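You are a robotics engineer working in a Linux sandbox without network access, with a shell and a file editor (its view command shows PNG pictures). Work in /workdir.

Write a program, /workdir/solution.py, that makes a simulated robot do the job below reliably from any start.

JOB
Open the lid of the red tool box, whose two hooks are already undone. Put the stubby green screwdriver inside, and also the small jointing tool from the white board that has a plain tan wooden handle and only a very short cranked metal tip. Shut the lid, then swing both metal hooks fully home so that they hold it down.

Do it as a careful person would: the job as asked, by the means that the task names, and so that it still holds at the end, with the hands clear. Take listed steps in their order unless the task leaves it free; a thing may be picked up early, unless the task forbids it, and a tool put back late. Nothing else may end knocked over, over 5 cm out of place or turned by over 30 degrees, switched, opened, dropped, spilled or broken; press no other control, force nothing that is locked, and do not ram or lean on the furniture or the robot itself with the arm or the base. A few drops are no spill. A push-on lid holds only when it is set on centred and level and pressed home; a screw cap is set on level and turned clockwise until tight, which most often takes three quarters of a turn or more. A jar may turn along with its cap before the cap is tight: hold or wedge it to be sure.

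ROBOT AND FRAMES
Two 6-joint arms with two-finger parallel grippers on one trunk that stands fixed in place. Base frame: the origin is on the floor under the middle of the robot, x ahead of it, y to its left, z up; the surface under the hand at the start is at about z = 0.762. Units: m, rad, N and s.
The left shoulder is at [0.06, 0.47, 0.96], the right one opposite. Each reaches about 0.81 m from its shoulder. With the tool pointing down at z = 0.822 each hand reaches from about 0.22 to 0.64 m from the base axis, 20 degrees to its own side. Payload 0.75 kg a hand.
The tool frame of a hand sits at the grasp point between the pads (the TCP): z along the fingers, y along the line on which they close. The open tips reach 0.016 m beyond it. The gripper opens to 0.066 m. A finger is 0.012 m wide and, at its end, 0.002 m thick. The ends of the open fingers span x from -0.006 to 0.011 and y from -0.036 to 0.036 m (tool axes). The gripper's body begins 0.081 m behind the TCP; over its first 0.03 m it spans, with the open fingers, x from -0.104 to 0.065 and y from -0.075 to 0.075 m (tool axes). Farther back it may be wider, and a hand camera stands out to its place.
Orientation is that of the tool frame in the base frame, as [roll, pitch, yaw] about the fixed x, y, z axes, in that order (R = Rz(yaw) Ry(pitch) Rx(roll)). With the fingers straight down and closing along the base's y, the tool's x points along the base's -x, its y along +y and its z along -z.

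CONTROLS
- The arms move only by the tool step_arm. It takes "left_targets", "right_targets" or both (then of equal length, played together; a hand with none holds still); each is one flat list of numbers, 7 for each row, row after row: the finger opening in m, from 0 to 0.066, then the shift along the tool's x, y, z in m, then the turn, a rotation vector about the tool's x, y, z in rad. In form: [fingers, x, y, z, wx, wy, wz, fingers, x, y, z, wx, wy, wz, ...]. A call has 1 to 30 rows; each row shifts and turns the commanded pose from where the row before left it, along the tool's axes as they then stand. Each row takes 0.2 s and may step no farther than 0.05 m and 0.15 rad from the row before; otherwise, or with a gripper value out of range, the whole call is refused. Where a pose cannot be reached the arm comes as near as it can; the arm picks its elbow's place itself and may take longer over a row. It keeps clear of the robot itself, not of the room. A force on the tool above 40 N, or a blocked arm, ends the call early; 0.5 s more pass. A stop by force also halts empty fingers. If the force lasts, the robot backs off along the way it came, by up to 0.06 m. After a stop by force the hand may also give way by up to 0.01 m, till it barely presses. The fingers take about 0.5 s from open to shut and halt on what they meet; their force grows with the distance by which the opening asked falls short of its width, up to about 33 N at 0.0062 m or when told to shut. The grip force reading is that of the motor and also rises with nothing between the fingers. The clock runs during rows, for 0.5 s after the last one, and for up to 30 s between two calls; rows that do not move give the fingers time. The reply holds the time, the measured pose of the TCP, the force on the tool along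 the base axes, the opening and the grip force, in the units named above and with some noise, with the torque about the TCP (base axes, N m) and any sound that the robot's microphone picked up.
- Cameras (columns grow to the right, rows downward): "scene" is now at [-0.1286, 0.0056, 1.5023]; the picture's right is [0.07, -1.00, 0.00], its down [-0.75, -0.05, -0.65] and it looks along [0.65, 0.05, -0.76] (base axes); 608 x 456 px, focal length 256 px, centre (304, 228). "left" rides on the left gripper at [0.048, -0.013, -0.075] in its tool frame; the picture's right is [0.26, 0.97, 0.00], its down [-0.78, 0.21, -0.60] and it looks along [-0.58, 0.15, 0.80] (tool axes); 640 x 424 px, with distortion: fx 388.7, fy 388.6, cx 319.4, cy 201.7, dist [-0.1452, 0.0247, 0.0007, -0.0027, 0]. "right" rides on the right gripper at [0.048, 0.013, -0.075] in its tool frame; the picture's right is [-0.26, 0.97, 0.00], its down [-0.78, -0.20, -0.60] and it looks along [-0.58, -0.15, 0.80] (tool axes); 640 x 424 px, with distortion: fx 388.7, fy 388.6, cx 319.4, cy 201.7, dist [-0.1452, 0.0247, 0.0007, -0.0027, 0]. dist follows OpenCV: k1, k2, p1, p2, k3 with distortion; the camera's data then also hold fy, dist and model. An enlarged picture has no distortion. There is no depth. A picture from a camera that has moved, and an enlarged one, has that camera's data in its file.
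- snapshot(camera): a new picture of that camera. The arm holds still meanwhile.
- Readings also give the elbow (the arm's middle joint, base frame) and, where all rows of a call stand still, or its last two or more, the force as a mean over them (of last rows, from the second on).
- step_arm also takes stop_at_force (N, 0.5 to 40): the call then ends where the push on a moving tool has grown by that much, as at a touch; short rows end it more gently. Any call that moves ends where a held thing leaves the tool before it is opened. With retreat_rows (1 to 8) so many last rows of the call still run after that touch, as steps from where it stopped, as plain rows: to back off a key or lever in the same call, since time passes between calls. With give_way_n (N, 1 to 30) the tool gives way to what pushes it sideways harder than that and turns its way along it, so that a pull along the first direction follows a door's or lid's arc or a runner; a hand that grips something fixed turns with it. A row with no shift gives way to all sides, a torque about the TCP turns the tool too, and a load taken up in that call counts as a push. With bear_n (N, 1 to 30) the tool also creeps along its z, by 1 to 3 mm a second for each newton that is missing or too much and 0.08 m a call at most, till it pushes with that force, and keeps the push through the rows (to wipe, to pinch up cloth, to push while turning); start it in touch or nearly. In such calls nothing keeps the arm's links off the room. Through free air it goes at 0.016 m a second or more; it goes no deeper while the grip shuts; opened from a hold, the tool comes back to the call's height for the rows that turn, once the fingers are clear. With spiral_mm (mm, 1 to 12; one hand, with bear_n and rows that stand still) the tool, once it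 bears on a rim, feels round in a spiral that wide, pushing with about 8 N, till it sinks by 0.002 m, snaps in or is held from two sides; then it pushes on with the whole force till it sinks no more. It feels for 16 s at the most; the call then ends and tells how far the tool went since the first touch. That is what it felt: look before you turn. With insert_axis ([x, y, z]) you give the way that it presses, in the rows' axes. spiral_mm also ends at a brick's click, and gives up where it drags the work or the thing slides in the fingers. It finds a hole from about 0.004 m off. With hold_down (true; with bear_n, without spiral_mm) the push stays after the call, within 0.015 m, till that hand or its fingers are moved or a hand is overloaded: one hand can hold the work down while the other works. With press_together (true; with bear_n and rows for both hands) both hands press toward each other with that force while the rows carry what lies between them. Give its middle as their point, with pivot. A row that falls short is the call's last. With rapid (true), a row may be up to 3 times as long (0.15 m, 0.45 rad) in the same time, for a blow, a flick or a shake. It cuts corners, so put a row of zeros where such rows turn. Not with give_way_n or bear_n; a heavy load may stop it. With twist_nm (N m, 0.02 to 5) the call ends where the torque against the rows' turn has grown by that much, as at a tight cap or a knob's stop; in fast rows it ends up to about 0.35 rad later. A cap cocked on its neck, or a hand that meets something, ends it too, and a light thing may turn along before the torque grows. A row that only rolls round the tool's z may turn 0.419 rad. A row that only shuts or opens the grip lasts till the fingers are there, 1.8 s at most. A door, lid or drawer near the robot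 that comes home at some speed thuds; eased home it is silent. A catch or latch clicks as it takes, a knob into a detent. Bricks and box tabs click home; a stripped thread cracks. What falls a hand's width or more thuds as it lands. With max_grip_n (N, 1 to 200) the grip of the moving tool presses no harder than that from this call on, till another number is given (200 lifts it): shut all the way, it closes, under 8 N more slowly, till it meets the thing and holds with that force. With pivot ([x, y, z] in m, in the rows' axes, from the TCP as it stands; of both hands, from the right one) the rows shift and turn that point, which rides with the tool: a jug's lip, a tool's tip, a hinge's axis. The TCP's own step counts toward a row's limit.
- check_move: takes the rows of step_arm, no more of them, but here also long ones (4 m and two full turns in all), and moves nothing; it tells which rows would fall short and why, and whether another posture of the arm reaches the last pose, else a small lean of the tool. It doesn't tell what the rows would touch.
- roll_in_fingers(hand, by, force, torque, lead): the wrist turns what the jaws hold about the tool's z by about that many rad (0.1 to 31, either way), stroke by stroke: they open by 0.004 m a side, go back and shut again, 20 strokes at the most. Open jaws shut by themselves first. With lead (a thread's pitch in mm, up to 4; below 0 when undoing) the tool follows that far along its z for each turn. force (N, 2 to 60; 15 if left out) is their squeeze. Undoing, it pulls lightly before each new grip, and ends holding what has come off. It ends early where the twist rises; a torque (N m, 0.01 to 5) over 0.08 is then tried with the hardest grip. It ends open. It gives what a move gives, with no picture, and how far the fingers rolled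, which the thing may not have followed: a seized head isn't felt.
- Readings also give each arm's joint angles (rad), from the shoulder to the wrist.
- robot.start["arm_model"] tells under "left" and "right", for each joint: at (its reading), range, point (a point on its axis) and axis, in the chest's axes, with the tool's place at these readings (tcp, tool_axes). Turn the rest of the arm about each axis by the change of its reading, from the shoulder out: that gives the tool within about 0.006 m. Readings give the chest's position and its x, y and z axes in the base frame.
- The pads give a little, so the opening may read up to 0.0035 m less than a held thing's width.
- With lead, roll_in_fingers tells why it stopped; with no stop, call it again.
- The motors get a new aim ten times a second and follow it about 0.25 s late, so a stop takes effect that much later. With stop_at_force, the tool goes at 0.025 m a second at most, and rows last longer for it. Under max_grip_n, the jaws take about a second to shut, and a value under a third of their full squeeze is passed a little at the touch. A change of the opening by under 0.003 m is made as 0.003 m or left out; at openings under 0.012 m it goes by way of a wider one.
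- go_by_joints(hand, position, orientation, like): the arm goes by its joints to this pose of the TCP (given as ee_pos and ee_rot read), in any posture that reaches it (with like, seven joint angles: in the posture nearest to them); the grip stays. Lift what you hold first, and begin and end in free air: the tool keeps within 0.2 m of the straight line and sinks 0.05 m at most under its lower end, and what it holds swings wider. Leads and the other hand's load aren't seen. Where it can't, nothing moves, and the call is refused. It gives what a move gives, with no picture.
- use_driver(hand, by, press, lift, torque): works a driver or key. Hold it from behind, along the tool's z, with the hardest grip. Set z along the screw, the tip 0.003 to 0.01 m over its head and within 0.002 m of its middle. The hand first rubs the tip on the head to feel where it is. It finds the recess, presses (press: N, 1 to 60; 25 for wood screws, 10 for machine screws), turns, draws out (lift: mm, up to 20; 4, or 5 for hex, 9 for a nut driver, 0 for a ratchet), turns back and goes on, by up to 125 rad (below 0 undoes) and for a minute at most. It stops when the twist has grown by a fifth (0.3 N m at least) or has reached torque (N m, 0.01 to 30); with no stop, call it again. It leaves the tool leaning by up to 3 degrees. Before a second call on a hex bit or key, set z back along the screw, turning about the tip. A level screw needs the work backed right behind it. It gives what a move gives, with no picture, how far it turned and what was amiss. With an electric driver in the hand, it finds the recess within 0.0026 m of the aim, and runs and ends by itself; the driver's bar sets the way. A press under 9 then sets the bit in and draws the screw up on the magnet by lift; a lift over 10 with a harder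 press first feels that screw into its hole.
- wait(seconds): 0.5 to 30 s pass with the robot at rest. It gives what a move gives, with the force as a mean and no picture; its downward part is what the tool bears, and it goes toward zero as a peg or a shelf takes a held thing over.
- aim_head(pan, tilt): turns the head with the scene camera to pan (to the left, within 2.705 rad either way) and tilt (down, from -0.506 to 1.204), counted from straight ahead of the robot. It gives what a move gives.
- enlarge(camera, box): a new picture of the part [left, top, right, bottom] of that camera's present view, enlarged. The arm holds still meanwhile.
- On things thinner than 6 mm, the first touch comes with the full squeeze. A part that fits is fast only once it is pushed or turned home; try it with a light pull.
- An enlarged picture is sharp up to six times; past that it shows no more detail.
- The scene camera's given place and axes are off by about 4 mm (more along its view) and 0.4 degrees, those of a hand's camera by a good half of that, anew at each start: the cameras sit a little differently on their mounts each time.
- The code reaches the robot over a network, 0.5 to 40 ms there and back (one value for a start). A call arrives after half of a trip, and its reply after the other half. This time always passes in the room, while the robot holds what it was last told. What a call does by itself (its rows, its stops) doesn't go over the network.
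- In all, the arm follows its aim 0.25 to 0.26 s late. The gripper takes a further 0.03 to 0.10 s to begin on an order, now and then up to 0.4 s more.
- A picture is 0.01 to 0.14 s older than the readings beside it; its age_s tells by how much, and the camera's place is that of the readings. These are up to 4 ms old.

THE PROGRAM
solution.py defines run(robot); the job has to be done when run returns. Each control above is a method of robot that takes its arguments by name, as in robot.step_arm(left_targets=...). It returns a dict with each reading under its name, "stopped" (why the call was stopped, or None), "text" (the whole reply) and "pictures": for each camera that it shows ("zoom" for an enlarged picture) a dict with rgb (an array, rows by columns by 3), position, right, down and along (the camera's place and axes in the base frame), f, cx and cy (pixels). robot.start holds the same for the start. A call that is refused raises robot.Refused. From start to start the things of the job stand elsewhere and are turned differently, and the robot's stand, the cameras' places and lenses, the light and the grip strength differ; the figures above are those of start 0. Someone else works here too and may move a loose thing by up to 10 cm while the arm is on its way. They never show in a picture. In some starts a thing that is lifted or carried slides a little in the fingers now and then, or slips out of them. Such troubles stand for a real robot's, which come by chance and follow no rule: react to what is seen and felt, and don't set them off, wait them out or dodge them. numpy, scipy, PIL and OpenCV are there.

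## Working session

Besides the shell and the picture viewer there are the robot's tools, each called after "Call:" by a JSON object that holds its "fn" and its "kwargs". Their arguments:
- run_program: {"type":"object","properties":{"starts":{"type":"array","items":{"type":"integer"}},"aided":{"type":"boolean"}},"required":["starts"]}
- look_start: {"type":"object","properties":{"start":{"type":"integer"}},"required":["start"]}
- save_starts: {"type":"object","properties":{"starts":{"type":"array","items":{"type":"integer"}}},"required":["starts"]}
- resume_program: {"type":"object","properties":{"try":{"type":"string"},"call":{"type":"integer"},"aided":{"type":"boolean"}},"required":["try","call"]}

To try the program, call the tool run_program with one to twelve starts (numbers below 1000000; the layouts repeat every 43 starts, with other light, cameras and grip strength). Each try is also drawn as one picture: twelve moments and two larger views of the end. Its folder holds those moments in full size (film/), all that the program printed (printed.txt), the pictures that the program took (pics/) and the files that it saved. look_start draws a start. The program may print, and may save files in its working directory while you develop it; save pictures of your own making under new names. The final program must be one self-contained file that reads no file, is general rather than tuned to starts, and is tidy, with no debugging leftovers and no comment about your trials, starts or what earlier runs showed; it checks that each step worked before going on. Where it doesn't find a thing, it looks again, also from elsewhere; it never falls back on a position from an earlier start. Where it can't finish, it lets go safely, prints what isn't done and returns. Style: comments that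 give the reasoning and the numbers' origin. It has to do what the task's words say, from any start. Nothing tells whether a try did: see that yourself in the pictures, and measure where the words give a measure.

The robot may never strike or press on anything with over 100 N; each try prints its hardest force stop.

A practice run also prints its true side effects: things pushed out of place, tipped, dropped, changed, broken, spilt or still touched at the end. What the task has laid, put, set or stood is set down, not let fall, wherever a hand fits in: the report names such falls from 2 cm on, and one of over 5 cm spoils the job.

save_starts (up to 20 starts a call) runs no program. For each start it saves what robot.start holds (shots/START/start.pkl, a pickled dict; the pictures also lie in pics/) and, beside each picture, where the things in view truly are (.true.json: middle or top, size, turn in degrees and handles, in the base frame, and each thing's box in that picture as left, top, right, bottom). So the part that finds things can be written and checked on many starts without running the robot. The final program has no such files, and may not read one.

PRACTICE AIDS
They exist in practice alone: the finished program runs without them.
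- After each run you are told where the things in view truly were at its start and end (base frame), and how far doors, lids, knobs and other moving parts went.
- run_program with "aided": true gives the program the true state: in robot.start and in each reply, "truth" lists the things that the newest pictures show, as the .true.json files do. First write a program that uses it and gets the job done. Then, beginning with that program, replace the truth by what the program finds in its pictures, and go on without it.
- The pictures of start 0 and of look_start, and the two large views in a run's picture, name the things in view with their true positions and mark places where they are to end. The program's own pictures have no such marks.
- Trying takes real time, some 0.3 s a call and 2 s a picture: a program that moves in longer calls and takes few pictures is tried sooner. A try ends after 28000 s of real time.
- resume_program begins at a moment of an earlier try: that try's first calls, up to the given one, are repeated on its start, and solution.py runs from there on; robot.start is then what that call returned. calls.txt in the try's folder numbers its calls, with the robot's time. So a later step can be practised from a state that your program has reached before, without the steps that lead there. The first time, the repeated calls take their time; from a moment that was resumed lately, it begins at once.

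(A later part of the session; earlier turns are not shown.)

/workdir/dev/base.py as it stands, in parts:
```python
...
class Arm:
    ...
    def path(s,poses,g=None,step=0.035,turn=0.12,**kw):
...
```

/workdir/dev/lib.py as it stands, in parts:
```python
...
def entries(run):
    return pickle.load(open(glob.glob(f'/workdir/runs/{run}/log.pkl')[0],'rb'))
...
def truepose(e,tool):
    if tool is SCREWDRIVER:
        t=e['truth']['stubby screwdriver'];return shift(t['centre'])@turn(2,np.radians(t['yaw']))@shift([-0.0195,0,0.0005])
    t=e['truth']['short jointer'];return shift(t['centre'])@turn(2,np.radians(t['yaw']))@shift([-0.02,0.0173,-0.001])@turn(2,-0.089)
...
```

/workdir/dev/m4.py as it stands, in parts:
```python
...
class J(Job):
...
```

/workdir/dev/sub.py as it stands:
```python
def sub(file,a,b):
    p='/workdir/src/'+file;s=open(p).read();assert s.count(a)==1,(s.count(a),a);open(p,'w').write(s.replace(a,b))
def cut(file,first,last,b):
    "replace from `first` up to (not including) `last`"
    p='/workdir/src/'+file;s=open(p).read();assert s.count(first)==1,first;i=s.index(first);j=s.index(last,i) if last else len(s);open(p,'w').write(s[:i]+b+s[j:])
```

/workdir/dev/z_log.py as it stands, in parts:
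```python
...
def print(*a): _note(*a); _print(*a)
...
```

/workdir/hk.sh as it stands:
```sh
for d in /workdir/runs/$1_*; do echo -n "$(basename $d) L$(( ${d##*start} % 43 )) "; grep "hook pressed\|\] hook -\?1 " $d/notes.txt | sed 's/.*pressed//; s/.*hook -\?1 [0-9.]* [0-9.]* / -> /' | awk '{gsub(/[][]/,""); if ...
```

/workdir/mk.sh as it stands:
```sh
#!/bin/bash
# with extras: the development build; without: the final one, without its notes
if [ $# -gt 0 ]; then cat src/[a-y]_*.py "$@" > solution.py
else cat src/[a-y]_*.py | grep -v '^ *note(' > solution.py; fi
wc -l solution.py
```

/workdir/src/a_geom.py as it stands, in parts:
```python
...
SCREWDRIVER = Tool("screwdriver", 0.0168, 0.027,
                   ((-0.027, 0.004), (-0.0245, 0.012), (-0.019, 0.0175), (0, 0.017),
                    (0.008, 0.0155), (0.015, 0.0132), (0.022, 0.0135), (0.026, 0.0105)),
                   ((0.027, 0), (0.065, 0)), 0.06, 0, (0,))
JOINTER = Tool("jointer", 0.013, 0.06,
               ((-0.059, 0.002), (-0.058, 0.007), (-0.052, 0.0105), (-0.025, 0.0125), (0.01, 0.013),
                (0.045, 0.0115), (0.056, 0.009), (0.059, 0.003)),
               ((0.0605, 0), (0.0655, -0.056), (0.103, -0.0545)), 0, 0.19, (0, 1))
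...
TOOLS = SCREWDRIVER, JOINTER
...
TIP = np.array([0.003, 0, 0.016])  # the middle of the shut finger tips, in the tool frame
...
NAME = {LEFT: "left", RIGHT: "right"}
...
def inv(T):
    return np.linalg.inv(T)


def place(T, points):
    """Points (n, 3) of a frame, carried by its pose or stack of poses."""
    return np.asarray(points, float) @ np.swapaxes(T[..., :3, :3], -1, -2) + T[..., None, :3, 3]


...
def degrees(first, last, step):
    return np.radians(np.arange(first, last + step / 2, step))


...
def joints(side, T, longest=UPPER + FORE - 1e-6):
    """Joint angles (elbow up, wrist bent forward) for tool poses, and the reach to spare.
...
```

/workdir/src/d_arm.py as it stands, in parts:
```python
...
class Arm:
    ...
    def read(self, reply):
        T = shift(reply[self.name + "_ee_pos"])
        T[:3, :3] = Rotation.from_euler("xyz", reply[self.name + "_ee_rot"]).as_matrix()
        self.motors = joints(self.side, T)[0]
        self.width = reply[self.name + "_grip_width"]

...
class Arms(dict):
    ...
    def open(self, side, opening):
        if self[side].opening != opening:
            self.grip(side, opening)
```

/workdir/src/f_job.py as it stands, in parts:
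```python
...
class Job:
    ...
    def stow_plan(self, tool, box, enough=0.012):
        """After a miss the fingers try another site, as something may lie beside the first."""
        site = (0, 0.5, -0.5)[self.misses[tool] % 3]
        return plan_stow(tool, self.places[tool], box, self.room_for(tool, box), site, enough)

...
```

```bash
cd /workdir; sed -n '/^def plan_picks/,/^def plan_slide/p' src/b_plans.py | head -110; sed -n 42,56p src/a_geom.py; for d in runs/04[348]_* runs/051*; do g=$(grep -h "grip screw" $d/notes.txt | awk '$4<0.031||$4>0.037{print $4}'); [ -n "$g" ] && echo $d $(( ${d##*start} % 43 )) $g; done
```

```text
def plan_picks(tool, pose, room, site=0):
    """Ways to take a lying tool by its handle, the best one for each lean of each hand.

    The finger tips go a few millimetres past the handle's axis, if possible at the site wished
    (-1 to 1 along the handle).  They open 11 mm a side: enough for the aim's error, and narrow
    enough for tools that lie beside.  Close to a wall they open less, so that the hand can lean
    away from it without one finger digging into the ground.
    The path: standing off with the camera on the tool, above it, at it, lifted.
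    """
    pose = on_bench(*pose[:2, 3], yaw_of(pose), pose[2, 3])
    under = block(pose, (-0.07, -0.07, -0.2), (0.07, 0.07, -tool.radius), 3)
    plans = []
    for gap, rolls, dips in ((0.011, degrees(-14, 14, 7), tool.radius - np.array([0.005, 0.008])),
                             (0.006, degrees(-32, 32, 8), [0.004])):
        skew, roll, along, dip = grid(degrees(-20, 20, 10), rolls,
                                      np.array([-0.5, -0.2, 0, 0.2, 0.5]) * tool.half, dips)
        for side, pitch, flip in itertools.product(NAME, degrees(-60, 60, 10), FLIPS):
            hold = (pose @ slide(0, along) @ turn(2, skew) @ turn(0, roll) @ slide(2, -dip)
                    @ turn(1, pitch) @ DOWN @ turn(2, flip) @ shift(-TIP))
            over = slide(2, 0.04) @ hold
            cost = (0.004 * pitch ** 2 + 0.015 * roll ** 2 + 0.03 * skew ** 2 + max(dips) - dip
                    + 0.1 * np.abs(along - site * tool.half) * (1 + 2 * abs(site)) + (0.011 - gap))
            paths = chain(over @ shift([0.02, 0, -0.05]), over, hold, slide(2, 0.07) @ hold)
            plans += best_plans(paths, cost, [2 * (tool.radius + gap)] * 4, [room + [under]] * 4,
                                [side])
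        if max(map(merit, plans), default=-1) > 0.005:
            break
    return sorted(plans, key=merit, reverse=True)


def grasp_of(pose, hand):
    """The hand's pose in the tool's frame, once the closing pads have squared the tool up."""
    held = inv(pose) @ hand
    skew = np.arctan(-held[0, 1] / held[1, 1])
    along = place(held, [TIP])[0, 0]
    return slide(0, along) @ turn(2, -skew) @ slide(0, -along) @ held


def plan_put(tool, grasp, box, room, side):
    """Lay a tool on the floor of the open box; grasp is the hand's pose in the tool's frame.

    The path runs from the floor up to above the rim.
    """
    # Where the hand can't lean as it did at the pick, the tool is set down on one end, with
    # its middle at most 2 cm higher than it will lie.
    slants = np.array([0, -0.5, 0.5, -1, 1]) * 0.024 / (tool.half + 0.016)
    x, y, yaw, slant, roll, aslant = grid(
        np.linspace(-0.04, 0.04, 5), np.linspace(-0.14, 0.14, 11), degrees(0, 345, 15),
        slants, degrees(-12, 12, 12), (0, 0.6))
    rest = lying(tool, np.array([0, 0, 0, 0, grasp[2, 2] > 0]))
    closing = (rest @ grasp)[:3, 1]        # roll counts from where this line is level
    laid = turn(2, yaw) @ turn(1, slant) @ turn(0, roll - np.arctan(closing[2] / closing[1])) @ rest
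    balls = tool_balls(tool, np.eye(4))
    height = WALL + 0.002 - (place(laid, balls[:, :3])[..., 2] - balls[:, 3]).min(1)
    down = box @ shift(np.c_[x, y, height]) @ laid @ grasp
    way = Z - aslant[:, None] * down[:, :3, 2] * [1, 1, 0]
    cost = 0.3 * (height - WALL - 0.002 - tool.radius) + 0.01 * (slant ** 2 + roll ** 2)
    solids = [slab(TABLE, 3)] + room + box_solids(box, LID_OPEN)
    return best_plan(chain(*(shift(up * way) @ down for up in (0, 0.05, 0.1, 0.15))),
                     cost + 0.002 * aslant + 0.005 * np.abs(y), [2 * tool.radius + 0.018] * 4,
                     [solids] * 4, [side], tool_balls(tool, inv(grasp)))


def plan_stow(tool, pose, box, room, site=0, enough=0.012):
    """The merit of the best pick that also lets the hand lay the tool in the box, and that pick.

    What a pick would lack even with no box there is not counted against the box's place.
    """
    excused = 0.012 - min(max(map(merit, plan_picks(tool, pose, room, site)), default=0), 0.012)
    best, failed = (-1, None), []
    for pick in plan_picks(tool, pose, room + box_solids(box, LID_OPEN), site):
        if best[0] >= min(pick.merit + excused, enough):
            break
        if any(pick.side == other.side and apart(pick.path[2], other.path[2])[1] < 0.4
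               for other in failed):
            continue
        put = plan_put(tool, grasp_of(pose, pick.path[2]), box, room, pick.side)
        if put:
            best = max(best, (min(pick.merit + excused, put.merit), pick), key=lambda b: b[0])
        else:
            failed.append(pick)
    return best


def plan_slide(first, last, room):

# The two tools, each in a frame at the middle of its handle with x toward the tip: the handle's
# radius and half length, its outline as (x, radius), the line of the metal as (x, y), and the
# pitch and roll at which the tool comes to rest.
Tool = namedtuple("Tool", "name radius half outline metal pitch roll overs")
SCREWDRIVER = Tool("screwdriver", 0.0168, 0.027,
                   ((-0.027, 0.004), (-0.0245, 0.012), (-0.019, 0.0175), (0, 0.017),
                    (0.008, 0.0155), (0.015, 0.0132), (0.022, 0.0135), (0.026, 0.0105)),
                   ((0.027, 0), (0.065, 0)), 0.06, 0, (0,))
JOINTER = Tool("jointer", 0.013, 0.06,
               ((-0.059, 0.002), (-0.058, 0.007), (-0.052, 0.0105), (-0.025, 0.0125), (0.01, 0.013),
                (0.045, 0.0115), (0.056, 0.009), (0.059, 0.003)),
               ((0.0605, 0), (0.0655, -0.056), (0.103, -0.0545)), 0, 0.19, (0, 1))
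METAL_R = 0.0028
TOOLS = SCREWDRIVER, JOINTER
runs/044_start365 21 0.0285
runs/048_start451 21 0.0281
runs/048_start479 6 0.0385
runs/051_start451 21 0.0284
runs/051_start479 6 0.0382
runs/051_start494 21 0.0279 0.0282
```

```bash
cd /workdir/dev; cat > e9.py <<'EOF'
from lib import *
from m4 import J
ds=[d for d in sorted(glob.glob('/workdir/runs/04[348]_*')+glob.glob('/workdir/runs/051_*'))]
seen=set();use=[]
for d in ds:
    s=int(d.split('start')[1])%43
    if s not in seen or s==21: seen.add(s);use.append(d)
for d in use[int(sys.argv[1])::2]:
    E=pickle.load(open(d+'/log.pkl','rb'));s=int(d.split('start')[1])%43;out=[]
    for tool in TOOLS:
        es=[e for e in E if e['held'] and e['held'][0]==tool.name]
        if not es: continue
        g=es[0]['held'][2];tip=place(g,[TIP])[0];z=g[:3,2];cross=tip-z*tip[2]/z[2]
        out.append('%s tip %4.0f %3.0f cross %4.0f pitch %3.0f roll %3.0f'%(NAME[es[0]['held'][1]][0],tip[0]*1000,tip[2]*1000,cross[0]*1000,np.degrees(np.arctan2(z[0],abs(z[2]))),np.degrees(np.arcsin(z[1]))))
    w=[l.split()[-1] for l in open(d+'/notes.txt') if 'grip screw' in l]
    print('%2d'%s,*out,*w,sep=' | ',flush=True)
EOF
(OMP_NUM_THREADS=1 python e9.py 0 > /tmp/m0.txt 2>&1 &) ; OMP_NUM_THREADS=1 python e9.py 1 > /tmp/m1.txt 2>&1; sleep 3; cat /tmp/m0.txt /tmp/m1.txt | sort -n
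```

```text
 0 | l tip    2  -8 cross    6 pitch -26 roll   0 | r tip    2  -3 cross   -0 pitch  31 roll -10 | 0.0333
 2 | l tip    1 -11 cross    1 pitch   3 roll   0 | r tip   31  -4 cross   28 pitch  43 roll  -8 | 0.035
 4 | l tip    2 -12 cross   -1 pitch  14 roll   0 | r tip    0  -6 cross   -3 pitch  31 roll  -9 | 0.0339
 6 | l tip    0 -11 cross   -5 pitch  24 roll   0 | r tip  -14   3 cross  -11 pitch  52 roll  -7 | 0.0335
 8 | l tip    2 -12 cross    1 pitch   4 roll  -0 | r tip    1  -5 cross   -2 pitch  30 roll  -9 | 0.0335
10 | l tip    2 -14 cross    1 pitch   4 roll  -0 | r tip   32  -7 cross   28 pitch  33 roll  -9 | 0.0333
13 | l tip    1 -12 cross   -2 pitch  13 roll  -0 | r tip    0  -6 cross   -3 pitch  30 roll  -9 | 0.0333
15 | l tip    1 -13 cross    0 pitch   3 roll   0 | r tip  -31  -6 cross  -31 pitch  -2 roll -25 | 0.0336
17 | l tip    2 -14 cross    1 pitch   4 roll  -0 | r tip   -0  -3 cross   -2 pitch  31 roll -10 | 0.0338
20 | l tip    2  -8 cross   -1 pitch  24 roll   0 | r tip  -29  -4 cross  -31 pitch  27 roll -24 | 0.0347
21 | r tip   13  -8 cross   22 pitch -47 roll  -0 | r tip   -2  -7 cross   -6 pitch  32 roll  -9 | 0.0284
21 | r tip   14  -8 cross   23 pitch -47 roll   0 | r tip    2  -1 cross    1 pitch  32 roll  -9 | 0.0279 | 0.0282
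21 | r tip   14  -8 cross   23 pitch -47 roll  -0 | r tip    2  -5 cross   -2 pitch  32 roll  -9 | 0.0281
21 | r tip   14  -9 cross   23 pitch -47 roll  -0 | r tip   -1  -7 cross   -5 pitch  33 roll  -9 | 0.0285
23 | l tip    2 -12 cross   -1 pitch  14 roll  -0 | r tip    1  -7 cross   -2 pitch  31 roll  -9 | 0.0341
25 | l tip    0  -9 cross   -3 pitch  24 roll  -0 | r tip    2  -9 cross    0 pitch  11 roll -18 | 0.035
29 | l tip    1 -11 cross    0 pitch   4 roll   0 | r tip   -0  -5 cross   -3 pitch  31 roll  -9 | 0.0338
31 | l tip    1 -13 cross   -0 pitch   4 roll  -0 | r tip    2  -6 cross   -2 pitch  31 roll  -9 | 0.0326
34 | l tip    1 -13 cross    1 pitch   3 roll  -0 | r tip  -13   6 cross  -15 pitch  10 roll  -3 | 0.0338
36 | l tip    1 -10 cross   -5 pitch  33 roll   0 | r tip    0  -5 cross   -3 pitch  31 roll  -9 | 0.0343
39 | l tip    2 -10 cross   -2 pitch  24 roll   0 | r tip  -34  -9 cross  -37 pitch  20 roll -10 | 0.035
40 | l tip   -0 -14 cross   -1 pitch   3 roll  -0 | r tip   -0  -5 cross   -3 pitch  31 roll  -9 | 0.0337
```

```bash
cd /workdir; cat > /tmp/ed4.py <<'EOF'
import sys; sys.path.insert(0,'/workdir/dev')
from sub import *
sub('b_plans.py', '''            cost = (0.004 * pitch ** 2 + 0.015 * roll ** 2 + 0.03 * skew ** 2 + max(dips) - dip
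                    + 0.1 * np.abs(along - site * tool.half) * (1 + 2 * abs(site)) + (0.011 - gap))
''', '''            # Leaning fingers cross the axis beside their tips, and hold poorly where it tapers.
            girth = np.interp(along + dip * np.tan(pitch), *zip(*tool.outline))
            cost = (0.004 * pitch ** 2 + 0.015 * roll ** 2 + 0.03 * skew ** 2 + max(dips) - dip
                    + 0.1 * np.abs(along - site * tool.half) * (1 + 2 * abs(site)) + (0.011 - gap)
                    + 1.5 * np.maximum(tool.radius - 0.001 - girth, 0) * 2)
''')
sub('b_plans.py', '1.5 * np.maximum(tool.radius - 0.001 - girth, 0) * 2)', '3 * np.maximum(tool.radius - 0.001 - girth, 0))')
EOF
python /tmp/ed4.py; cd dev; cat > e10.py <<'EOF'
from lib import *
from m4 import J
ds=[d for d in sorted(glob.glob('/workdir/runs/04[348]_*')+glob.glob('/workdir/runs/051_*'))]
seen=set();use=[]
for d in ds:
    s=int(d.split('start')[1])%43
    if s not in seen or s==21: seen.add(s);use.append(d)
for d in use[int(sys.argv[1])::2]:
    E=pickle.load(open(d+'/log.pkl','rb'));s=int(d.split('start')[1])%43;out=[];j=J(s)
    for tool in TOOLS:
        e=[e for e in E if e['what']=='pick '+tool.name][0]
        j.places={t:e['places'][t.name] for t in TOOLS if t.name in e['places']}
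        m,P=j.stow_plan(tool,e['box'])
        if not P: out.append('none');continue
        g=inv(j.places[tool])@P.path[2];tip=place(g,[TIP])[0];z=g[:3,2];cross=tip-z*tip[2]/z[2]
        out.append('%s m%3.0f sp%3.0f tip %4.0f %3.0f cross %4.0f pitch %3.0f roll %3.0f'%(NAME[P.side][0],m*1000,joints(P.side,P.path)[1].min()*1000,tip[0]*1000,tip[2]*1000,cross[0]*1000,np.degrees(np.arctan2(z[0],abs(z[2]))),np.degrees(np.arcsin(z[1]))))
    print('%2d'%s,*out,sep=' | ',flush=True)
EOF
(OMP_NUM_THREADS=1 python e10.py 0 > /tmp/m0.txt 2>&1 &) ; OMP_NUM_THREADS=1 python e10.py 1 > /tmp/m1.txt 2>&1; sleep 10; cat /tmp/m0.txt /tmp/m1.txt | sort -n
```

```text
 0 | l m 13 sp 55 tip    1  -9 cross    5 pitch -27 roll  -0 | r m 16 sp 28 tip    0  -5 cross   -3 pitch  30 roll  -9
 2 | l m 19 sp 76 tip    1 -12 cross    0 pitch   3 roll   0 | r m 14 sp 30 tip   -0  -5 cross   -3 pitch  30 roll  -9
 4 | l m 13 sp 86 tip    1 -12 cross   -2 pitch  13 roll   0 | r m 16 sp 28 tip    0  -5 cross   -3 pitch  30 roll  -9
 6 | l m  7 sp 94 tip    1  -9 cross   -3 pitch  23 roll   0 | r m  7 sp 14 tip  -12  -5 cross  -18 pitch  51 roll -15
 8 | l m 17 sp 75 tip    1 -12 cross   -0 pitch   3 roll   0 | r m 16 sp 38 tip    0  -5 cross   -3 pitch  30 roll  -9
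13 | l m 14 sp 83 tip    1 -12 cross   -2 pitch  13 roll   0 | r m 14 sp 35 tip   -0  -5 cross   -3 pitch  30 roll  -9
15 | l m 19 sp 75 tip    1 -12 cross   -0 pitch   3 roll   0 | r m  3 sp 34 tip  -30  -5 cross  -30 pitch   3 roll -25
17 | l m 16 sp 74 tip    1 -12 cross    0 pitch   3 roll   0 | r m 16 sp 38 tip   -0  -5 cross   -3 pitch  30 roll  -9
20 | l m 13 sp 70 tip    1  -9 cross   -3 pitch  23 roll   0 | r m -0 sp -0 tip  -30  -4 cross  -31 pitch  16 roll -32
21 | r m  3 sp 30 tip    1  -9 cross   10 pitch -46 roll   8 | r m 16 sp 32 tip   -0  -5 cross   -3 pitch  31 roll -14
21 | r m  4 sp 28 tip    1  -9 cross   10 pitch -46 roll   8 | r m 16 sp 33 tip    0  -5 cross   -3 pitch  31 roll -14
23 | l m 15 sp 86 tip    1 -12 cross   -2 pitch  13 roll   0 | r m 15 sp 35 tip    0  -5 cross   -3 pitch  30 roll  -9
25 | l m 10 sp 96 tip    1  -9 cross   -3 pitch  23 roll   0 | r m 11 sp 30 tip    0  -5 cross   -1 pitch  10 roll -18
29 | l m 19 sp 75 tip    1 -12 cross    0 pitch   3 roll   0 | r m 14 sp 37 tip   -0  -5 cross   -3 pitch  30 roll  -9
34 | l m 19 sp 73 tip    1 -12 cross    0 pitch   3 roll  -0 | r m  9 sp 23 tip  -30  -5 cross  -30 pitch   1 roll -18
36 | l m 11 sp 67 tip    1  -9 cross   -5 pitch  33 roll   0 | r m 16 sp 31 tip    0  -5 cross   -3 pitch  30 roll  -9
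40 | l m 12 sp 75 tip    1 -12 cross   -0 pitch   3 roll   0 | r m 16 sp 34 tip   -0  -5 cross   -3 pitch  30 roll  -9
```

```bash
sleep 20; cat /tmp/m0.txt /tmp/m1.txt | sort -n | grep "^10\|^31\|^39\|^21"; pgrep -f e10.py; cd /workdir; ./mk.sh dev/z_log.py; python -c "print([(s,s%43) for s in (537,580,623,579,565,445)])"
```

```text
10 | l m  6 sp 76 tip    1 -12 cross    0 pitch   3 roll  -0 | r m 16 sp 36 tip   -0  -5 cross   -3 pitch  30 roll  -9
21 | r m  3 sp 30 tip    1  -9 cross   10 pitch -46 roll   8 | r m 16 sp 32 tip   -0  -5 cross   -3 pitch  31 roll -14
21 | r m  4 sp 26 tip   -5  -9 cross    5 pitch -46 roll   8 | r m 16 sp 34 tip   -0  -5 cross   -3 pitch  31 roll -14
21 | r m  4 sp 28 tip    1  -9 cross   10 pitch -46 roll   8 | r m 16 sp 31 tip    0  -5 cross   -3 pitch  31 roll -14
21 | r m  4 sp 28 tip    1  -9 cross   10 pitch -46 roll   8 | r m 16 sp 33 tip    0  -5 cross   -3 pitch  31 roll -14
31 | l m 20 sp 76 tip    1 -12 cross    0 pitch   3 roll   0 | r m 16 sp 29 tip   -0  -5 cross   -3 pitch  30 roll  -9
39 | l m 13 sp 93 tip    1  -9 cross   -3 pitch  23 roll   0 | r m 10 sp 34 tip  -30  -5 cross  -32 pitch  20 roll -10
2205 solution.py
[(537, 21), (580, 21), (623, 21), (579, 20), (565, 6), (445, 15)]
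```

Call:
{"fn": "run_program", "kwargs": {"starts": [537,580,623,579,565,445], "aided": true}}

```text
start 537: the program ran to its end; ended at 517 s after 227 calls; force stops 0; side effects: none; picture: runs/052_start537/film.png
truly, at the start (base frame, m): tool box lid middle [0.412, -0.232, 0.915], turned to -0.0 degrees (shut 0.0, open 105.0); stubby screwdriver middle [0.38, 0.11, 0.939], turned -90.0 degrees; tool box middle [0.412, -0.232, 0.822], turned 69.0 degrees; short jointer middle [0.674, -0.533, 0.792], turned 67.0 degrees; lid middle [0.38, 0.11, 0.921], turned -90.0 degrees; tan rag middle [0.563, -0.313, 0.765], its own corners [[0.588, -0.222, 0.769], [0.509, -0.344, 0.763], [0.59, -0.402, 0.767], [0.51, -0.282, 0.763]], 62% lying open; plasterboard offcut middle [0.635, 0.628, 0.768], turned -90.0 degrees; plywood spot board middle [0.36, 0.76, 0.773], turned -90.0 degrees
truly, at the end (base frame, m): tool box lid middle [0.399, -0.227, 0.915], turned to -0.0 degrees (shut 0.0, open 105.0); tool box middle [0.398, -0.228, 0.822], turned 92.0 degrees; right tool box hook middle [0.499, -0.105, 0.889], turned to 0.0 degrees (shut 0.0, open 80.0); left tool box hook middle [0.507, -0.343, 0.889], turned to 0.0 degrees (shut 0.0, open 80.0); plywood spot board middle [0.36, 0.76, 0.773], turned -90.0 degrees
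truly, parts that move: tool box lid turns from 0 (shut) to 105 (open) degrees: -0 at the start, -0 to 105 on the way, -0 at the end; right tool box hook turns from 0 (shut) to 80 (open) degrees: 50.5 at the start, -0 to 52.1 on the way, 0 at the end; left tool box hook turns from 0 (shut) to 80 (open) degrees: 50.5 at the start, -0 to 52 on the way, 0 at the end; safety drawer slides from 0 (shut) to 330 (open) mm: 0 at the start, 0 to 0 on the way, 0 at the end
Both tools are in the box, the lid is shut and both hooks are home. The box stands 2.4 cm from its place.

start 580: the program ran to its end; ended at 512 s after 202 calls; force stops 0; side effects: none; picture: runs/052_start580/film.png
truly, at the start (base frame, m): tool box lid middle [0.412, -0.232, 0.915], turned to -0.0 degrees (shut 0.0, open 105.0); stubby screwdriver middle [0.38, 0.11, 0.939], turned -90.0 degrees; tool box middle [0.412, -0.232, 0.822], turned 69.0 degrees; short jointer middle [0.674, -0.533, 0.792], turned 67.0 degrees; lid middle [0.38, 0.11, 0.921], turned -90.0 degrees
truly, at the end (base frame, m): tool box lid middle [0.394, -0.24, 0.915], turned to -0.0 degrees (shut 0.0, open 105.0); tool box middle [0.394, -0.24, 0.822], turned 92.0 degrees; right tool box hook middle [0.495, -0.118, 0.889], turned to 0.0 degrees (shut 0.0, open 80.0); left tool box hook middle [0.501, -0.356, 0.889], turned to 0.0 degrees (shut 0.0, open 80.0); plywood spot board middle [0.36, 0.76, 0.773], turned -90.0 degrees
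truly, parts that move: tool box lid turns from 0 (shut) to 105 (open) degrees: -0 at the start, -0 to 105 on the way, -0 at the end; right tool box hook turns from 0 (shut) to 80 (open) degrees: 50.5 at the start, -0 to 51.8 on the way, 0 at the end; left tool box hook turns from 0 (shut) to 80 (open) degrees: 50.5 at the start, -0 to 51.7 on the way, 0 at the end
Both tools are in the box, the lid is shut and both hooks are home. The box stands 2.3 cm from its place.

start 623: the program ran to its end; ended at 540 s after 223 calls; force stops 0; side effects: none; picture: runs/052_start623/film.png
truly, at the start (base frame, m): tool box lid middle [0.412, -0.232, 0.915], turned to -0.0 degrees (shut 0.0, open 105.0); stubby screwdriver middle [0.38, 0.11, 0.939], turned -90.0 degrees; tool box middle [0.412, -0.232, 0.822], turned 69.0 degrees; short jointer middle [0.674, -0.533, 0.792], turned 67.0 degrees; lid middle [0.38, 0.11, 0.921], turned -90.0 degrees
truly, at the end (base frame, m): tool box lid middle [0.396, -0.224, 0.915], turned to -0.0 degrees (shut 0.0, open 105.0); tool box middle [0.395, -0.224, 0.822], turned 93.0 degrees; right tool box hook middle [0.494, -0.1, 0.889], turned to 0.0 degrees (shut 0.0, open 80.0); left tool box hook middle [0.505, -0.338, 0.889], turned to 0.0 degrees (shut 0.0, open 80.0)
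truly, parts that move: tool box lid turns from 0 (shut) to 105 (open) degrees: -0 at the start, -0 to 105 on the way, -0 at the end; right tool box hook turns from 0 (shut) to 80 (open) degrees: 50.3 at the start, -0 to 52.1 on the way, 0 at the end; left tool box hook turns from 0 (shut) to 80 (open) degrees: 50.5 at the start, -0 to 52.1 on the way, 0 at the end; safety drawer slides from 0 (shut) to 330 (open) mm: 0 at the start, 0 to 0 on the way, 0 at the end
Both tools are in the box, the lid is shut and both hooks are home. The box stands 2.6 cm from its place.

start 579: the program ran to its end; ended at 570 s after 216 calls; force stops 1, the hardest at 40 N; side effects: none; picture: runs/052_start579/film.png
truly, at the start (base frame, m): tool box lid middle [0.446, -0.123, 0.915], turned to -0.0 degrees (shut 0.0, open 105.0); stubby screwdriver middle [0.48, 0.21, 0.939], turned -90.0 degrees; tool box middle [0.446, -0.123, 0.822], turned 103.0 degrees; short jointer middle [0.774, -0.433, 0.792], turned 67.0 degrees; lid middle [0.48, 0.21, 0.921], turned -90.0 degrees; emulsion tin middle [0.48, 0.21, 0.84], turned -90.0 degrees
truly, at the end (base frame, m): tool box lid middle [0.435, -0.146, 0.915], turned to -0.0 degrees (shut 0.0, open 105.0); tool box middle [0.435, -0.146, 0.822], turned 101.0 degrees; right tool box hook middle [0.514, -0.009, 0.889], turned to 0.0 degrees (shut 0.0, open 80.0); left tool box hook middle [0.56, -0.243, 0.889], turned to 0.0 degrees (shut 0.0, open 80.0)
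truly, parts that move: tool box lid turns from 0 (shut) to 105 (open) degrees: -0 at the start, -0 to 105 on the way, -0 at the end; right tool box hook turns from 0 (shut) to 80 (open) degrees: 50.3 at the start, -0 to 52.1 on the way, 0 at the end; safety drawer slides from 0 (shut) to 330 (open) mm: 0 at the start, 0 to 0 on the way, 0 at the end; left tool box hook turns from 0 (shut) to 80 (open) degrees: 50.6 at the start, -0 to 51.9 on the way, 0 at the end; fixings drawer slides from 0 (shut) to 330 (open) mm: 0 at the start, 0 to 0 on the way, 0 at the end
Trying again, as stopped in row 7 (left hand): the force on the tool passed its limit at 40 N (the readings are from after the stop); the commanded pose is now the measured one.
Both tools are in the box, the lid is shut and both hooks are home. The box stands 3.4 cm from its place.

start 565: the program ran to its end; ended at 525 s after 228 calls; force stops 0; side effects: none; picture: runs/052_start565/film.png
truly, at the start (base frame, m): tool box lid middle [0.415, -0.211, 0.915], turned to -0.0 degrees (shut 0.0, open 105.0); stubby screwdriver middle [0.43, 0.16, 0.939], turned -90.0 degrees; tool box middle [0.415, -0.211, 0.822], turned 127.0 degrees; short jointer middle [0.724, -0.483, 0.792], turned 67.0 degrees; lid middle [0.43, 0.16, 0.921], turned -90.0 degrees; emulsion tin middle [0.43, 0.16, 0.84], turned -90.0 degrees
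truly, at the end (base frame, m): tool box lid middle [0.397, -0.209, 0.915], turned to -0.0 degrees (shut 0.0, open 105.0); tool box middle [0.397, -0.209, 0.822], turned 107.0 degrees; right tool box hook middle [0.462, -0.065, 0.889], turned to 0.0 degrees (shut 0.0, open 80.0); left tool box hook middle [0.532, -0.292, 0.889], turned to 0.1 degrees (shut 0.0, open 80.0)
truly, parts that move: tool box lid turns from 0 (shut) to 105 (open) degrees: -0 at the start, -0 to 105 on the way, -0 at the end; right tool box hook turns from 0 (shut) to 80 (open) degrees: 50.4 at the start, -0 to 52.3 on the way, 0 at the end; left tool box hook turns from 0 (shut) to 80 (open) degrees: 50.2 at the start, -0 to 51.9 on the way, 0.1 at the end; safety drawer slides from 0 (shut) to 330 (open) mm: 0 at the start, 0 to 0 on the way, 0 at the end; fixings drawer slides from 0 (shut) to 330 (open) mm: 0 at the start, 0 to 0 on the way, 0 at the end
Trying again, as a hook is not fully home.
Both tools are in the box, the lid is shut and both hooks are home. The box stands 1.7 cm from its place.

start 445: the program ran to its end; ended at 431 s after 188 calls; force stops 0; side effects: none; picture: runs/052_start445/film.png
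truly, at the start (base frame, m): tool box lid middle [0.405, -0.068, 0.915], turned to -0.0 degrees (shut 0.0, open 105.0); stubby screwdriver middle [0.38, 0.31, 0.939], turned -90.0 degrees; tool box middle [0.404, -0.068, 0.822], turned 103.0 degrees; short jointer middle [0.674, -0.333, 0.792], turned 67.0 degrees; lid middle [0.38, 0.31, 0.921], turned -90.0 degrees; emulsion tin middle [0.38, 0.31, 0.84], turned -90.0 degrees
truly, at the end (base frame, m): tool box lid middle [0.402, -0.075, 0.915], turned to -0.0 degrees (shut 0.0, open 105.0); tool box middle [0.402, -0.075, 0.822], turned 102.0 degrees; right tool box hook middle [0.479, 0.063, 0.889], turned to 0.0 degrees (shut 0.0, open 80.0); left tool box hook middle [0.529, -0.17, 0.889], turned to 0.0 degrees (shut 0.0, open 80.0); lid middle [0.38, 0.31, 0.921], turned -90.0 degrees; emulsion tin middle [0.38, 0.31, 0.84], turned -90.0 degrees
truly, parts that move: tool box lid turns from 0 (shut) to 105 (open) degrees: -0 at the start, -0 to 105 on the way, -0 at the end; right tool box hook turns from 0 (shut) to 80 (open) degrees: 50.5 at the start, -0 to 51.9 on the way, 0 at the end; left tool box hook turns from 0 (shut) to 80 (open) degrees: 50.2 at the start, -0 to 51.6 on the way, 0 at the end
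Both tools are in the box, the lid is shut and both hooks are home. The box stands 0.7 cm from its place.
```

```bash
cd /workdir; bash hk.sh 052; grep -h "grip screw" runs/052*/notes.txt; grep -n -B8 -A8 STOPPED runs/052_start579/notes.txt | cut -c1-150; c=$(grep STOPPED runs/052_start579/notes.txt | sed 's/\[\([0-9]*\)\].*/\1/'); awk -v c=$c '$1>c-9 && $1<c+6' runs/052_start579/trace.txt; sed -n '/> shut_hook/,$p' runs/052_start565/notes.txt | grep -v "learn\|tin\|lid" | cut -c1-150; grep shut_hook runs/052_start565/trace.txt
```

```text
052_start445 L15 (2 -1 -1) 0 | (-2 -4 -1) 1 | 
052_start537 L21 (3 -0 0) 0 | (2 -1 -2) -1 | 
052_start565 L6 (-0 -2 -2) 2 | (-5 -7 -1) 37 | 37 | 37 | (-5 -6 -3) -3 | 
052_start579 L20 (2 -2 -2) 0 | (1 -1 -2) -1 | 
052_start580 L21 (2 0 -3) 0 | (4 -3 0) 0 | 
052_start623 L21 (-0 -1 -1) 1 | (5 -1 -0) -2 | 
[80] grip screwdriver 0.0339
[120] grip screwdriver 0.0339
[95] grip screwdriver 0.0348
[96] grip screwdriver 0.0339
[97] grip screwdriver 0.028
[96] grip screwdriver 0.0343
135-[186] lid [1.15 0.88]
136-[187]   learn 0 True 0 box [ 0.435 -0.139] 12.5 (array([ 2.3, -1.8]), 'lid', -0.0)
137-[187] > shut_hook 1
138-[190]   learn -1 True 0 box [ 0.436 -0.139] 12.4 (array([ 2.6, -2.2]), 'lid', -0.0)
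139-[192]   settle -1 0.9
140-[193]   truth stubby screwdriver [0.421, -0.115, 0.782] -> [0.423, -0.122, 0.782] -80.0
141-[193]   truth tool box [0.433, -0.137, 0.822] -> [0.434, -0.144, 0.822] 102.0
142-[193]   truth short jointer [0.496, -0.198, 0.778] -> [0.496, -0.206, 0.778] 122.0
143:[193] STOPPED stopped in row 7 (left hand): the force on the tool passed its limit at 40 N (the readings are from after the stop); the commanded p
144-[193] Trying again, as stopped in row 7 (left hand): the force on the tool passed its limit at 40 N (the readings are from after the stop); the co
145-[194] > survey
146-[198] tin 0.81998646 [0.48  0.205]
147-[198] lid [1.14 0.89]
148-[199]   learn 0 True 0 box [ 0.437 -0.146] 11.2 (array([ 3. , -1.9]), 'lid', -0.0)
149-[199] > shut_hook 1
150-[202]   learn -1 True 0 box [ 0.437 -0.146] 11.2 (array([ 3. , -1.9]), 'lid', -0.0)
151-[204]   settle -1 1.6
189 shut_hook 28 l [510.2  65.5 937.4] box [ 433 -137  822] 103.0 lid -0.0 F 27 [52.0, 0.0]
191 shut_hook 4 l [510.8  48.4 916.7] box [ 433 -137  822] 103.0 lid -0.0 F 11 [52.0, 0.0]
192 shut_hook 5 l [507.8  34.  881.2] box [ 433 -137  822] 103.0 lid -0.0 F 21 [52.0, 0.0]
193 shut_hook 9 l [513.2  25.5 887.9] box [ 434 -144  822] 102.0 lid -0.0 F 21 [52.1, 0.0]
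194 shut_hook 8 l [510.4  61.  927. ] box [ 434 -144  822] 102.0 lid -0.0 F 9 [52.1, 0.0]
[167] > shut_hook -1
[174]   settle 1 1.1
[177] force 30
[177] hook pressed [-0.221 -2.167 -2.043]
[178] > check_hook -1
[180] force 31
[181] hook -1 0.43 0.29 2
[181] > survey
[185] > shut_hook 1
[190] force 31
[192]   settle -1 6.4
[193]   truth stubby screwdriver [0.38, -0.184, 0.782] -> [0.382, -0.191, 0.782] -71.0
[193]   truth tool box [0.392, -0.195, 0.822] -> [0.394, -0.202, 0.822] 108.0
[193]   truth short jointer [0.393, -0.3, 0.778] -> [0.393, -0.308, 0.778] -80.0
[195] hook pressed [-4.938 -7.282 -0.968]
[196] > check_hook 1
[199] hook 1 0.45 0.28 37
[202] hook 1 0.84 0.57 37
[205] hook 1 1.29 0.84 37
[205] Trying again, as a hook is not fully home.
[205] > survey
[210] > shut_hook 1
[216]   settle -1 1.5
[219]   truth stubby screwdriver [0.382, -0.191, 0.782] -> [0.385, -0.197, 0.782] -72.0
[219]   truth tool box [0.394, -0.202, 0.822] -> [0.397, -0.209, 0.822] 107.0
[219]   truth short jointer [0.393, -0.308, 0.778] -> [0.394, -0.315, 0.778] -81.0
[219] force 35
[219] hook pressed [-5.384 -6.475 -2.557]
[220] > check_hook 1
[223] hook 1 0.47 0.31 -3
[223] > survey
[228] cpu 245
168 shut_hook 1 r [ 272.4 -544.6 1158.5] box [ 392 -194  822] 110.0 lid -0.0 F 6 [52.1, 51.9]
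170 shut_hook 28 r [ 564.3 -341.1  942.3] box [ 392 -194  822] 110.0 lid -0.0 F 28 [52.1, 51.9]
172 shut_hook 4 r [ 564.4 -325.8  924.2] box [ 392 -194  822] 110.0 lid -0.0 F 6 [52.1, 51.9]
173 shut_hook 5 r [ 552.6 -305.2  892. ] box [ 392 -194  822] 110.0 lid -0.0 F 29 [52.1, 51.9]
174 shut_hook 3 r [ 552.4 -303.1  895.7] box [ 392 -194  822] 110.0 lid -0.0 F 22 [52.1, 51.9]
175 shut_hook 9 r [ 539.1 -281.4  942. ] box [ 392 -194  822] 110.0 lid -0.0 F 9 [52.2, 13.5]
176 shut_hook 3 r [ 533.8 -278.3  944.4] box [ 392 -194  822] 110.0 lid -0.0 F 15 [52.2, 5.7]
177 shut_hook 3 r [ 531.4 -273.8  944.6] box [ 392 -194  822] 110.0 lid -0.0 F 30 [52.2, -0.0]
178 shut_hook 7 r [ 565.8 -342.6  939.8] box [ 392 -194  822] 110.0 lid -0.0 F 26 [52.2, 0.0]
187 shut_hook 28 l [439.1  13.7 942.8] box [ 392 -194  822] 110.0 lid -0.0 F 25 [52.2, 0.0]
189 shut_hook 4 l [446.4  -5.1 919.2] box [ 392 -194  822] 110.0 lid -0.0 F 26 [52.2, 0.0]
190 shut_hook 5 l [446.2 -17.5 893. ] box [ 392 -194  822] 110.0 lid -0.0 F 31 [52.2, 0.0]
191 shut_hook 3 l [451.2 -19.8 887.2] box [ 392 -195  822] 109.0 lid -0.0 F 13 [52.2, 0.0]
192 shut_hook 3 l [444.3 -17.4 882.2] box [ 392 -195  822] 109.0 lid -0.0 F 29 [52.3, 0.0]
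193 shut_hook 8 l [449.9 -44.2 935. ] box [ 394 -202  822] 108.0 lid -0.0 F 13 [38.1, 0.0]
194 shut_hook 3 l [454.8 -52.7 943.9] box [ 394 -202  822] 108.0 lid -0.0 F 20 [38.1, 0.0]
195 shut_hook 3 l [452.8 -66.7 943.8] box [ 394 -202  822] 108.0 lid -0.0 F 29 [38.1, 0.0]
196 shut_hook 6 l [443.7   8.7 941.4] box [ 394 -202  822] 108.0 lid -0.0 F 27 [38.7, 0.0]
212 shut_hook 15 l [ 452.1  344.7 1103.5] box [ 394 -202  822] 108.0 lid -0.0 F 18 [38.7, 0.0]
213 shut_hook 15 l [446.7   4.6 951.5] box [ 394 -202  822] 108.0 lid -0.0 F 24 [38.7, 0.0]
215 shut_hook 3 l [446.8 -10.9 935.4] box [ 394 -202  822] 108.0 lid -0.0 F 24 [38.7, 0.0]
216 shut_hook 5 l [446.8 -26.7 905.1] box [ 394 -202  822] 108.0 lid -0.0 F 24 [38.7, 0.0]
217 shut_hook 9 l [451.8 -53.1 930.9] box [ 394 -202  822] 108.0 lid -0.0 F 8 [11.4, 0.0]
218 shut_hook 3 l [453.1 -61.6 943.1] box [ 394 -202  822] 108.0 lid -0.0 F 26 [-0.0, 0.0]
219 shut_hook 4 l [449.1 -72.2 937.9] box [ 397 -209  822] 107.0 lid -0.0 F 35 [-0.0, 0.0]
220 shut_hook 7 l [444.2   5.2 952.9] box [ 397 -209  822] 107.0 lid -0.0 F 25 [0.0, 0.1]
```

```bash
cd /workdir/dev; cat > e11.py <<'EOF'
from lib import *
for d in ['052_start537','052_start580','052_start623']:
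    E=entries(d);tool=SCREWDRIVER
    e=[e for e in E if e['held'] and e['held'][0]==tool.name][0]
    g=e['held'][2];tip=place(g,[TIP])[0];z=g[:3,2];cross=tip-z*tip[2]/z[2]
    g2=inv(truepose(e,tool))@e['hands'][e['held'][1]][0];tip2=place(g2,[TIP])[0];z=g2[:3,2];c2=tip2-z*tip2[2]/z[2]
    print(d,(tip*1000).round(),(cross*1000).round(),'true',(tip2*1000).round(),(c2*1000).round())
EOF
OMP_NUM_THREADS=1 python e11.py; cd ..; grep -A13 "> pick screw" runs/052_start580/notes.txt | cut -c1-130; grep "room" runs/052_start580/notes.txt
```

```text
052_start537 [  1.   1. -10.] [12.  1.  0.] true [  7.  -5. -18.] [14. -3.  0.]
052_start580 [ 0.  2. -9.] [9. 2. 0.] true [ 18.  -3. -10.] [22. -3.  0.]
052_start623 [ 1.  0. -9.] [10.  0.  0.] true [  7.  -2. -17.] [14. -1.  0.]
[82] > pick screwdriver
[87]   learn 1 True 0 box [ 0.399 -0.236] 2.4 (array([ 2. , -1.6]), 'lid', 105.0)
[87]   spot 0.71 [ 0.378  0.129  0.94  -1.56   0.   ] [-1.7 -2.5 -0.1]
[90]   learn 1 False 0 box [ 0.399 -0.236] 2.4 (array([ 2. , -1.6]), 'lid', 105.0)
[90]   spot 0.43 [ 0.378  0.119  0.94  -1.599  0.   ] [10.  -0.3  0.6]
[91]   settle 1 2.9
[92]   learn 1 False 0 box [ 0.399 -0.236] 2.4 (array([ 2. , -1.6]), 'lid', 105.0)
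[92]   spot 0.4 [ 0.376  0.12   0.94  -1.73   0.   ] [-0.7 -1.1 -0. ]
[95]   settle 1 0.9
[96] lower [ 1.3 -0.2  1.1]
[97] grip screwdriver 0.028
[98]   truth stubby screwdriver [0.377, 0.115, 0.94] -> [0.377, 0.113, 1.004] -110.0
[98] > put
[100]   truth stubby screwdriver [0.378, 0.113, 1.006] -> [0.367, -0.232, 0.946] -28.0
[56] room 5 -8 [-13.  -6.  24.]
[82] room 5 0 False
[115] room 4 -3 False
[145] room 3 -3 False
```

```bash
cd /workdir/dev; cat > e12.py <<'EOF'
from lib import *
import re
rows=[]
for d in sorted(glob.glob('/workdir/runs/04[348]_*')+glob.glob('/workdir/runs/05[12]_*')):
    L=open(d+'/notes.txt').read().split('> pick ')[1:];E=pickle.load(open(d+'/log.pkl','rb'))
    for b in L:
        name=b.split()[0];tool=SCREWDRIVER if name=='screwdriver' else JOINTER
        b=b.split('\n');sp=[]
        for l in b[1:14]:
            if '> ' in l and 'truth' not in l: break
            if ' spot ' in l: sp.append((int(l[1:l.index(']')]),float(l.split()[2]),np.array(l[l.rindex('[')+1:-1].split(),float)))
        if len(sp)<3: continue
        e=[e for e in E if e['call']==sp[2][0]][0]
        h=[e for e in E if e['call']>sp[2][0]]
        if not h or not h[0]['held']: continue
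        h=h[0];g=h['held'][2]
        key='stubby screwdriver' if tool is SCREWDRIVER else 'short jointer'
        if h['truth'][key]['call']<h['call']-2: continue
        g2=inv(truepose(h,tool))@h['hands'][h['held'][1]][0]
        T=truepose(e,tool);P=e['places'][name]
        # error along the axis of the estimate before the last look, against the truth
        err=((P[:3,3]-T[:3,3])@P[:3,0])*1000
        rows.append((tool is JOINTER,err-sp[1][2][0],err,err+sp[2][2][0],sp[1][2][0],sp[2][2][0],sp[0][1],sp[1][1],sp[2][1],int(d.split('start')[1])%43))
R=np.array(rows,float)
for k in (0,1):
    A=R[R[:,0]==k];print(len(A),'mean',A[:,1:4].mean(0),'sd',A[:,1:4].std(0))
    for r in A[np.argsort(-np.abs(A[:,4])-np.abs(A[:,5]))][:9]: print('  ',r[1:].round(2))
EOF
OMP_NUM_THREADS=1 python e12.py; sed -n '/^class ToolSearch/,/^def best_first/p' ../src/e_things.py | head -90
```

```text
44 mean [-0.099 -3.003 -3.719] sd [2.542 4.449 4.254]
   [  4.3   -6.4   -7.8  -10.7   -1.4    0.86   0.62   0.56   6.  ]
   [  4.24  -5.86  -7.06 -10.1   -1.2    0.83   0.61   0.58   6.  ]
   [-0.19 -7.09 -2.99 -6.9   4.1   0.84  0.79  0.82 40.  ]
   [ 0.52 10.52  9.82 10.   -0.7   0.71  0.43  0.4  21.  ]
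   [ -0.96 -11.06 -11.26 -10.1   -0.2    0.89   0.61   0.59   6.  ]
   [ 3.46 -6.34 -6.04 -9.8   0.3   0.89  0.79  0.56 20.  ]
   [ 1.43 -7.47 -8.37 -8.9  -0.9   0.89  0.66  0.59 20.  ]
   [ 1.67  3.47 -4.43  1.8  -7.9   0.82  0.43  0.4   6.  ]
   [-0.3   2.3  -4.7   2.6  -7.    0.82  0.43  0.4   6.  ]
44 mean [ 0.035 -0.713  0.078] sd [6.836 7.567 7.491]
   [-11.29   2.91  13.61  14.2   10.7    0.62   0.37   0.36   2.  ]
   [  2.65 -10.85 -17.55 -13.5   -6.7    0.53   0.48   0.46  25.  ]
   [ -0.92 -13.02 -14.62 -12.1   -1.6    0.65   0.48   0.46  21.  ]
   [-29.17 -27.67 -15.57   1.5   12.1    0.47   0.55   0.37   2.  ]
   [ 1.23  6.43 -1.07  5.2  -7.5   0.57  0.48  0.44  4.  ]
   [ 10.31  -0.89  -1.69 -11.2   -0.8    0.56   0.47   0.45  40.  ]
   [-5.3  -6.1   4.   -0.8  10.1   0.63  0.43  0.4  34.  ]
   [ 7.6   6.4  -2.6  -1.2  -9.    0.66  0.49  0.42  6.  ]
   [ 7.1  -2.2  -2.6  -9.3  -0.4   0.53  0.45  0.42 23.  ]
class ToolSearch:
    """Looks for a tool in a picture, within a radius of a point and at that point's height.

    The picture is redrawn as from above, a millimetre to the pixel.  Slopes are those of the
    brightness's logarithm, so that they are alike in light and in shade.
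    """
    PIXEL = 0.001

    def __init__(self, picture, tool, middle, radius):
        self.tool, self.middle, self.radius = tool, middle, radius
        self.top = picture.from_above(middle, radius + 2 * tool.half + 0.06, self.PIXEL)
        tone = cv2.GaussianBlur(np.log(np.float32(self.top.rgb) + 15), (0, 0), 0.7)
        gx, gy = (cv2.Sobel(tone, -1, *d) / 8 for d in ((1, 0), (0, 1)))
        xx, xy, yy = ((a * b).mean(2) for a, b in ((gx, gx), (gx, gy), (gy, gy)))
        ways = np.float32([(np.cos(a), np.sin(a)) for a in degrees(0, 165, 15)])
        slopes = [np.sqrt(np.abs(xx * c * c + 2 * xy * c * s + yy * s * s)) for c, s in ways]
        edges = []
        for k, way in enumerate(ways):     # an edge is steeper than what lies beside it
            beside = sum(cv2.warpAffine(slopes[k], np.c_[np.eye(2), step * way], xx.shape[::-1])
                         for step in (-2.5, 2.5))
            sharp = np.maximum(slopes[k] - slopes[k - 6] - 0.45 * beside, 0)
            edges.append(sharp / (sharp + 0.015))
        if tool is SCREWDRIVER:
            # Green ends and a grey middle.  The lamps are blue and orange, so green is told
            # against the mean of red and blue.  Amid the box's paint the light itself may be red.
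            red, green, blue = np.moveaxis(cv2.blur(tone, (3, 3)), 2, 0)
            cast = np.clip(1.5 * cv2.blur(red - green, (60, 60)) - 0.4, 0, 0.5)
            ends, waist = (np.minimum(green - (r + blue) / 2 - 0.08, green - r + 0.15) / 0.12
                            for r in (red - cast, red))
            skin = [np.clip(ends, 0, 1), np.clip(1 - waist, 0, 1)]
        else:
            # Shaded across, as it is round, and plain along, where the others are speckled.
            soft = [cv2.blur(slope, (5, 5)) for slope in slopes]
            skin = [across / (across + 0.01) / (1 + (along / 0.012) ** 2)
                    for across, along in zip(soft, soft[6:] + soft[:6])]
        # What speaks for the tool at each pixel, with edges allowed to lie 1 or 2 pixels off.
        # What isn't in sight counts about as much as a chance match.
        self.maps = {}
        for slack in (1, 2):
            disc = cv2.getStructuringElement(cv2.MORPH_ELLIPSE, (2 * slack + 1,) * 2)
            maps = [cv2.blur(cv2.dilate(edge, disc), (3, 3)) for edge in edges] + skin
            maps.append(np.full_like(xx, 0.3))
            self.maps[slack] = np.where(self.top.free > 0.99, maps, np.float32(0.3))

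    def probes(self, states):
        """Where each state is looked up, as (map, row, column), and each part's weights."""
        tool, top, poses = self.tool, self.top, lying(self.tool, states)
        centre, axis, radius, along, across, part = tool_rings(tool)
        sight = unit(centre - place(inv(poses), [top.eye]))
        ahead = (sight * axis).sum(-1, keepdims=True)
        away = unit(sight - ahead * axis)
        side = np.cross(axis, away)
        # The outline lies where the surface's normal is square to the line of sight.
        cos = np.clip(-along * ahead / (across * np.sqrt(1 - ahead ** 2)), -1, 1)
        radials = [cos * away + s * np.sqrt(1 - cos ** 2) * side for s in (-1, 1)]
        points = [centre + radius * radial for radial in radials]
        ways = [np.cross(along * axis + across * radial, sight) for radial in radials]
        parts = [part[:, 0], part[:, 0] + (part[:, 0] == FLANK)]
        body = (radius[:, 0] > 0.7 * tool.radius) & (np.abs(centre[:, 0]) < 0.045)
        band = np.digitize(centre[body, 0], (-0.019, 0.015)) * (tool is SCREWDRIVER)
        for s in (-0.55, 0, 0.55):
            points.append((centre + radius * (s * side - np.sqrt(1 - s * s) * away))[:, body])
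            ways.append(0 * points[-1] + X)
            parts.append(SKIN + band)
        uv, normal = top.normals(place(poses, np.hstack(points)),
                                 np.hstack(ways) @ np.swapaxes(poses[:, :3, :3], 1, 2))
        layers, skin = direction_bins(normal), np.s_[:, 2 * len(centre):]
        layers[skin] = 12 + (np.tile(band % 2, 3) if tool is SCREWDRIVER else layers[skin])
        layers[np.hstack([cos[..., 0]] * 2 + [cos[:, body, 0]] * 3) < -0.9] = -1     # the far side
        u, v = np.moveaxis(np.clip(np.rint(uv).astype(int), 0, len(top.rgb) - 1), -1, 0)
        weights = np.hstack(parts) == np.unique(np.hstack(parts))[:, None]
        return (layers, v, u), np.float32(weights / weights.sum(1, keepdims=True))

    def matches(self, yaws, overs, count=1):
        """The best few matches as (score, state), the best first.  Tries every third pixel."""
        yaw, over = grid(yaws, overs)
        states = np.c_[np.tile(self.middle, (len(yaw), 1)), yaw, over]
        probes, weights = self.probes(states)
        n, found = int(self.radius / self.PIXEL), []
        for state, *own in zip(states, *probes):
            values = [self.maps[2][k, v - n:v + n:3, u - n:u + n:3] for k, v, u in zip(*own)]
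            scores = likeness(np.tensordot(weights, values, 1))
            v, u = np.unravel_index(scores.argmax(), scores.shape)
            found.append((scores.max(), state + self.PIXEL * np.r_[3 * u - n, n - 3 * v, 0, 0, 0]))
        best = []
        for _, state in best_first(found):
            if all(np.linalg.norm((state - other) * [1, 1, 1, 0.05, 1]) > 0.02 for other in best):
                best.append(state)
        return best_first(self.refine(state) for state in best[:count])
```

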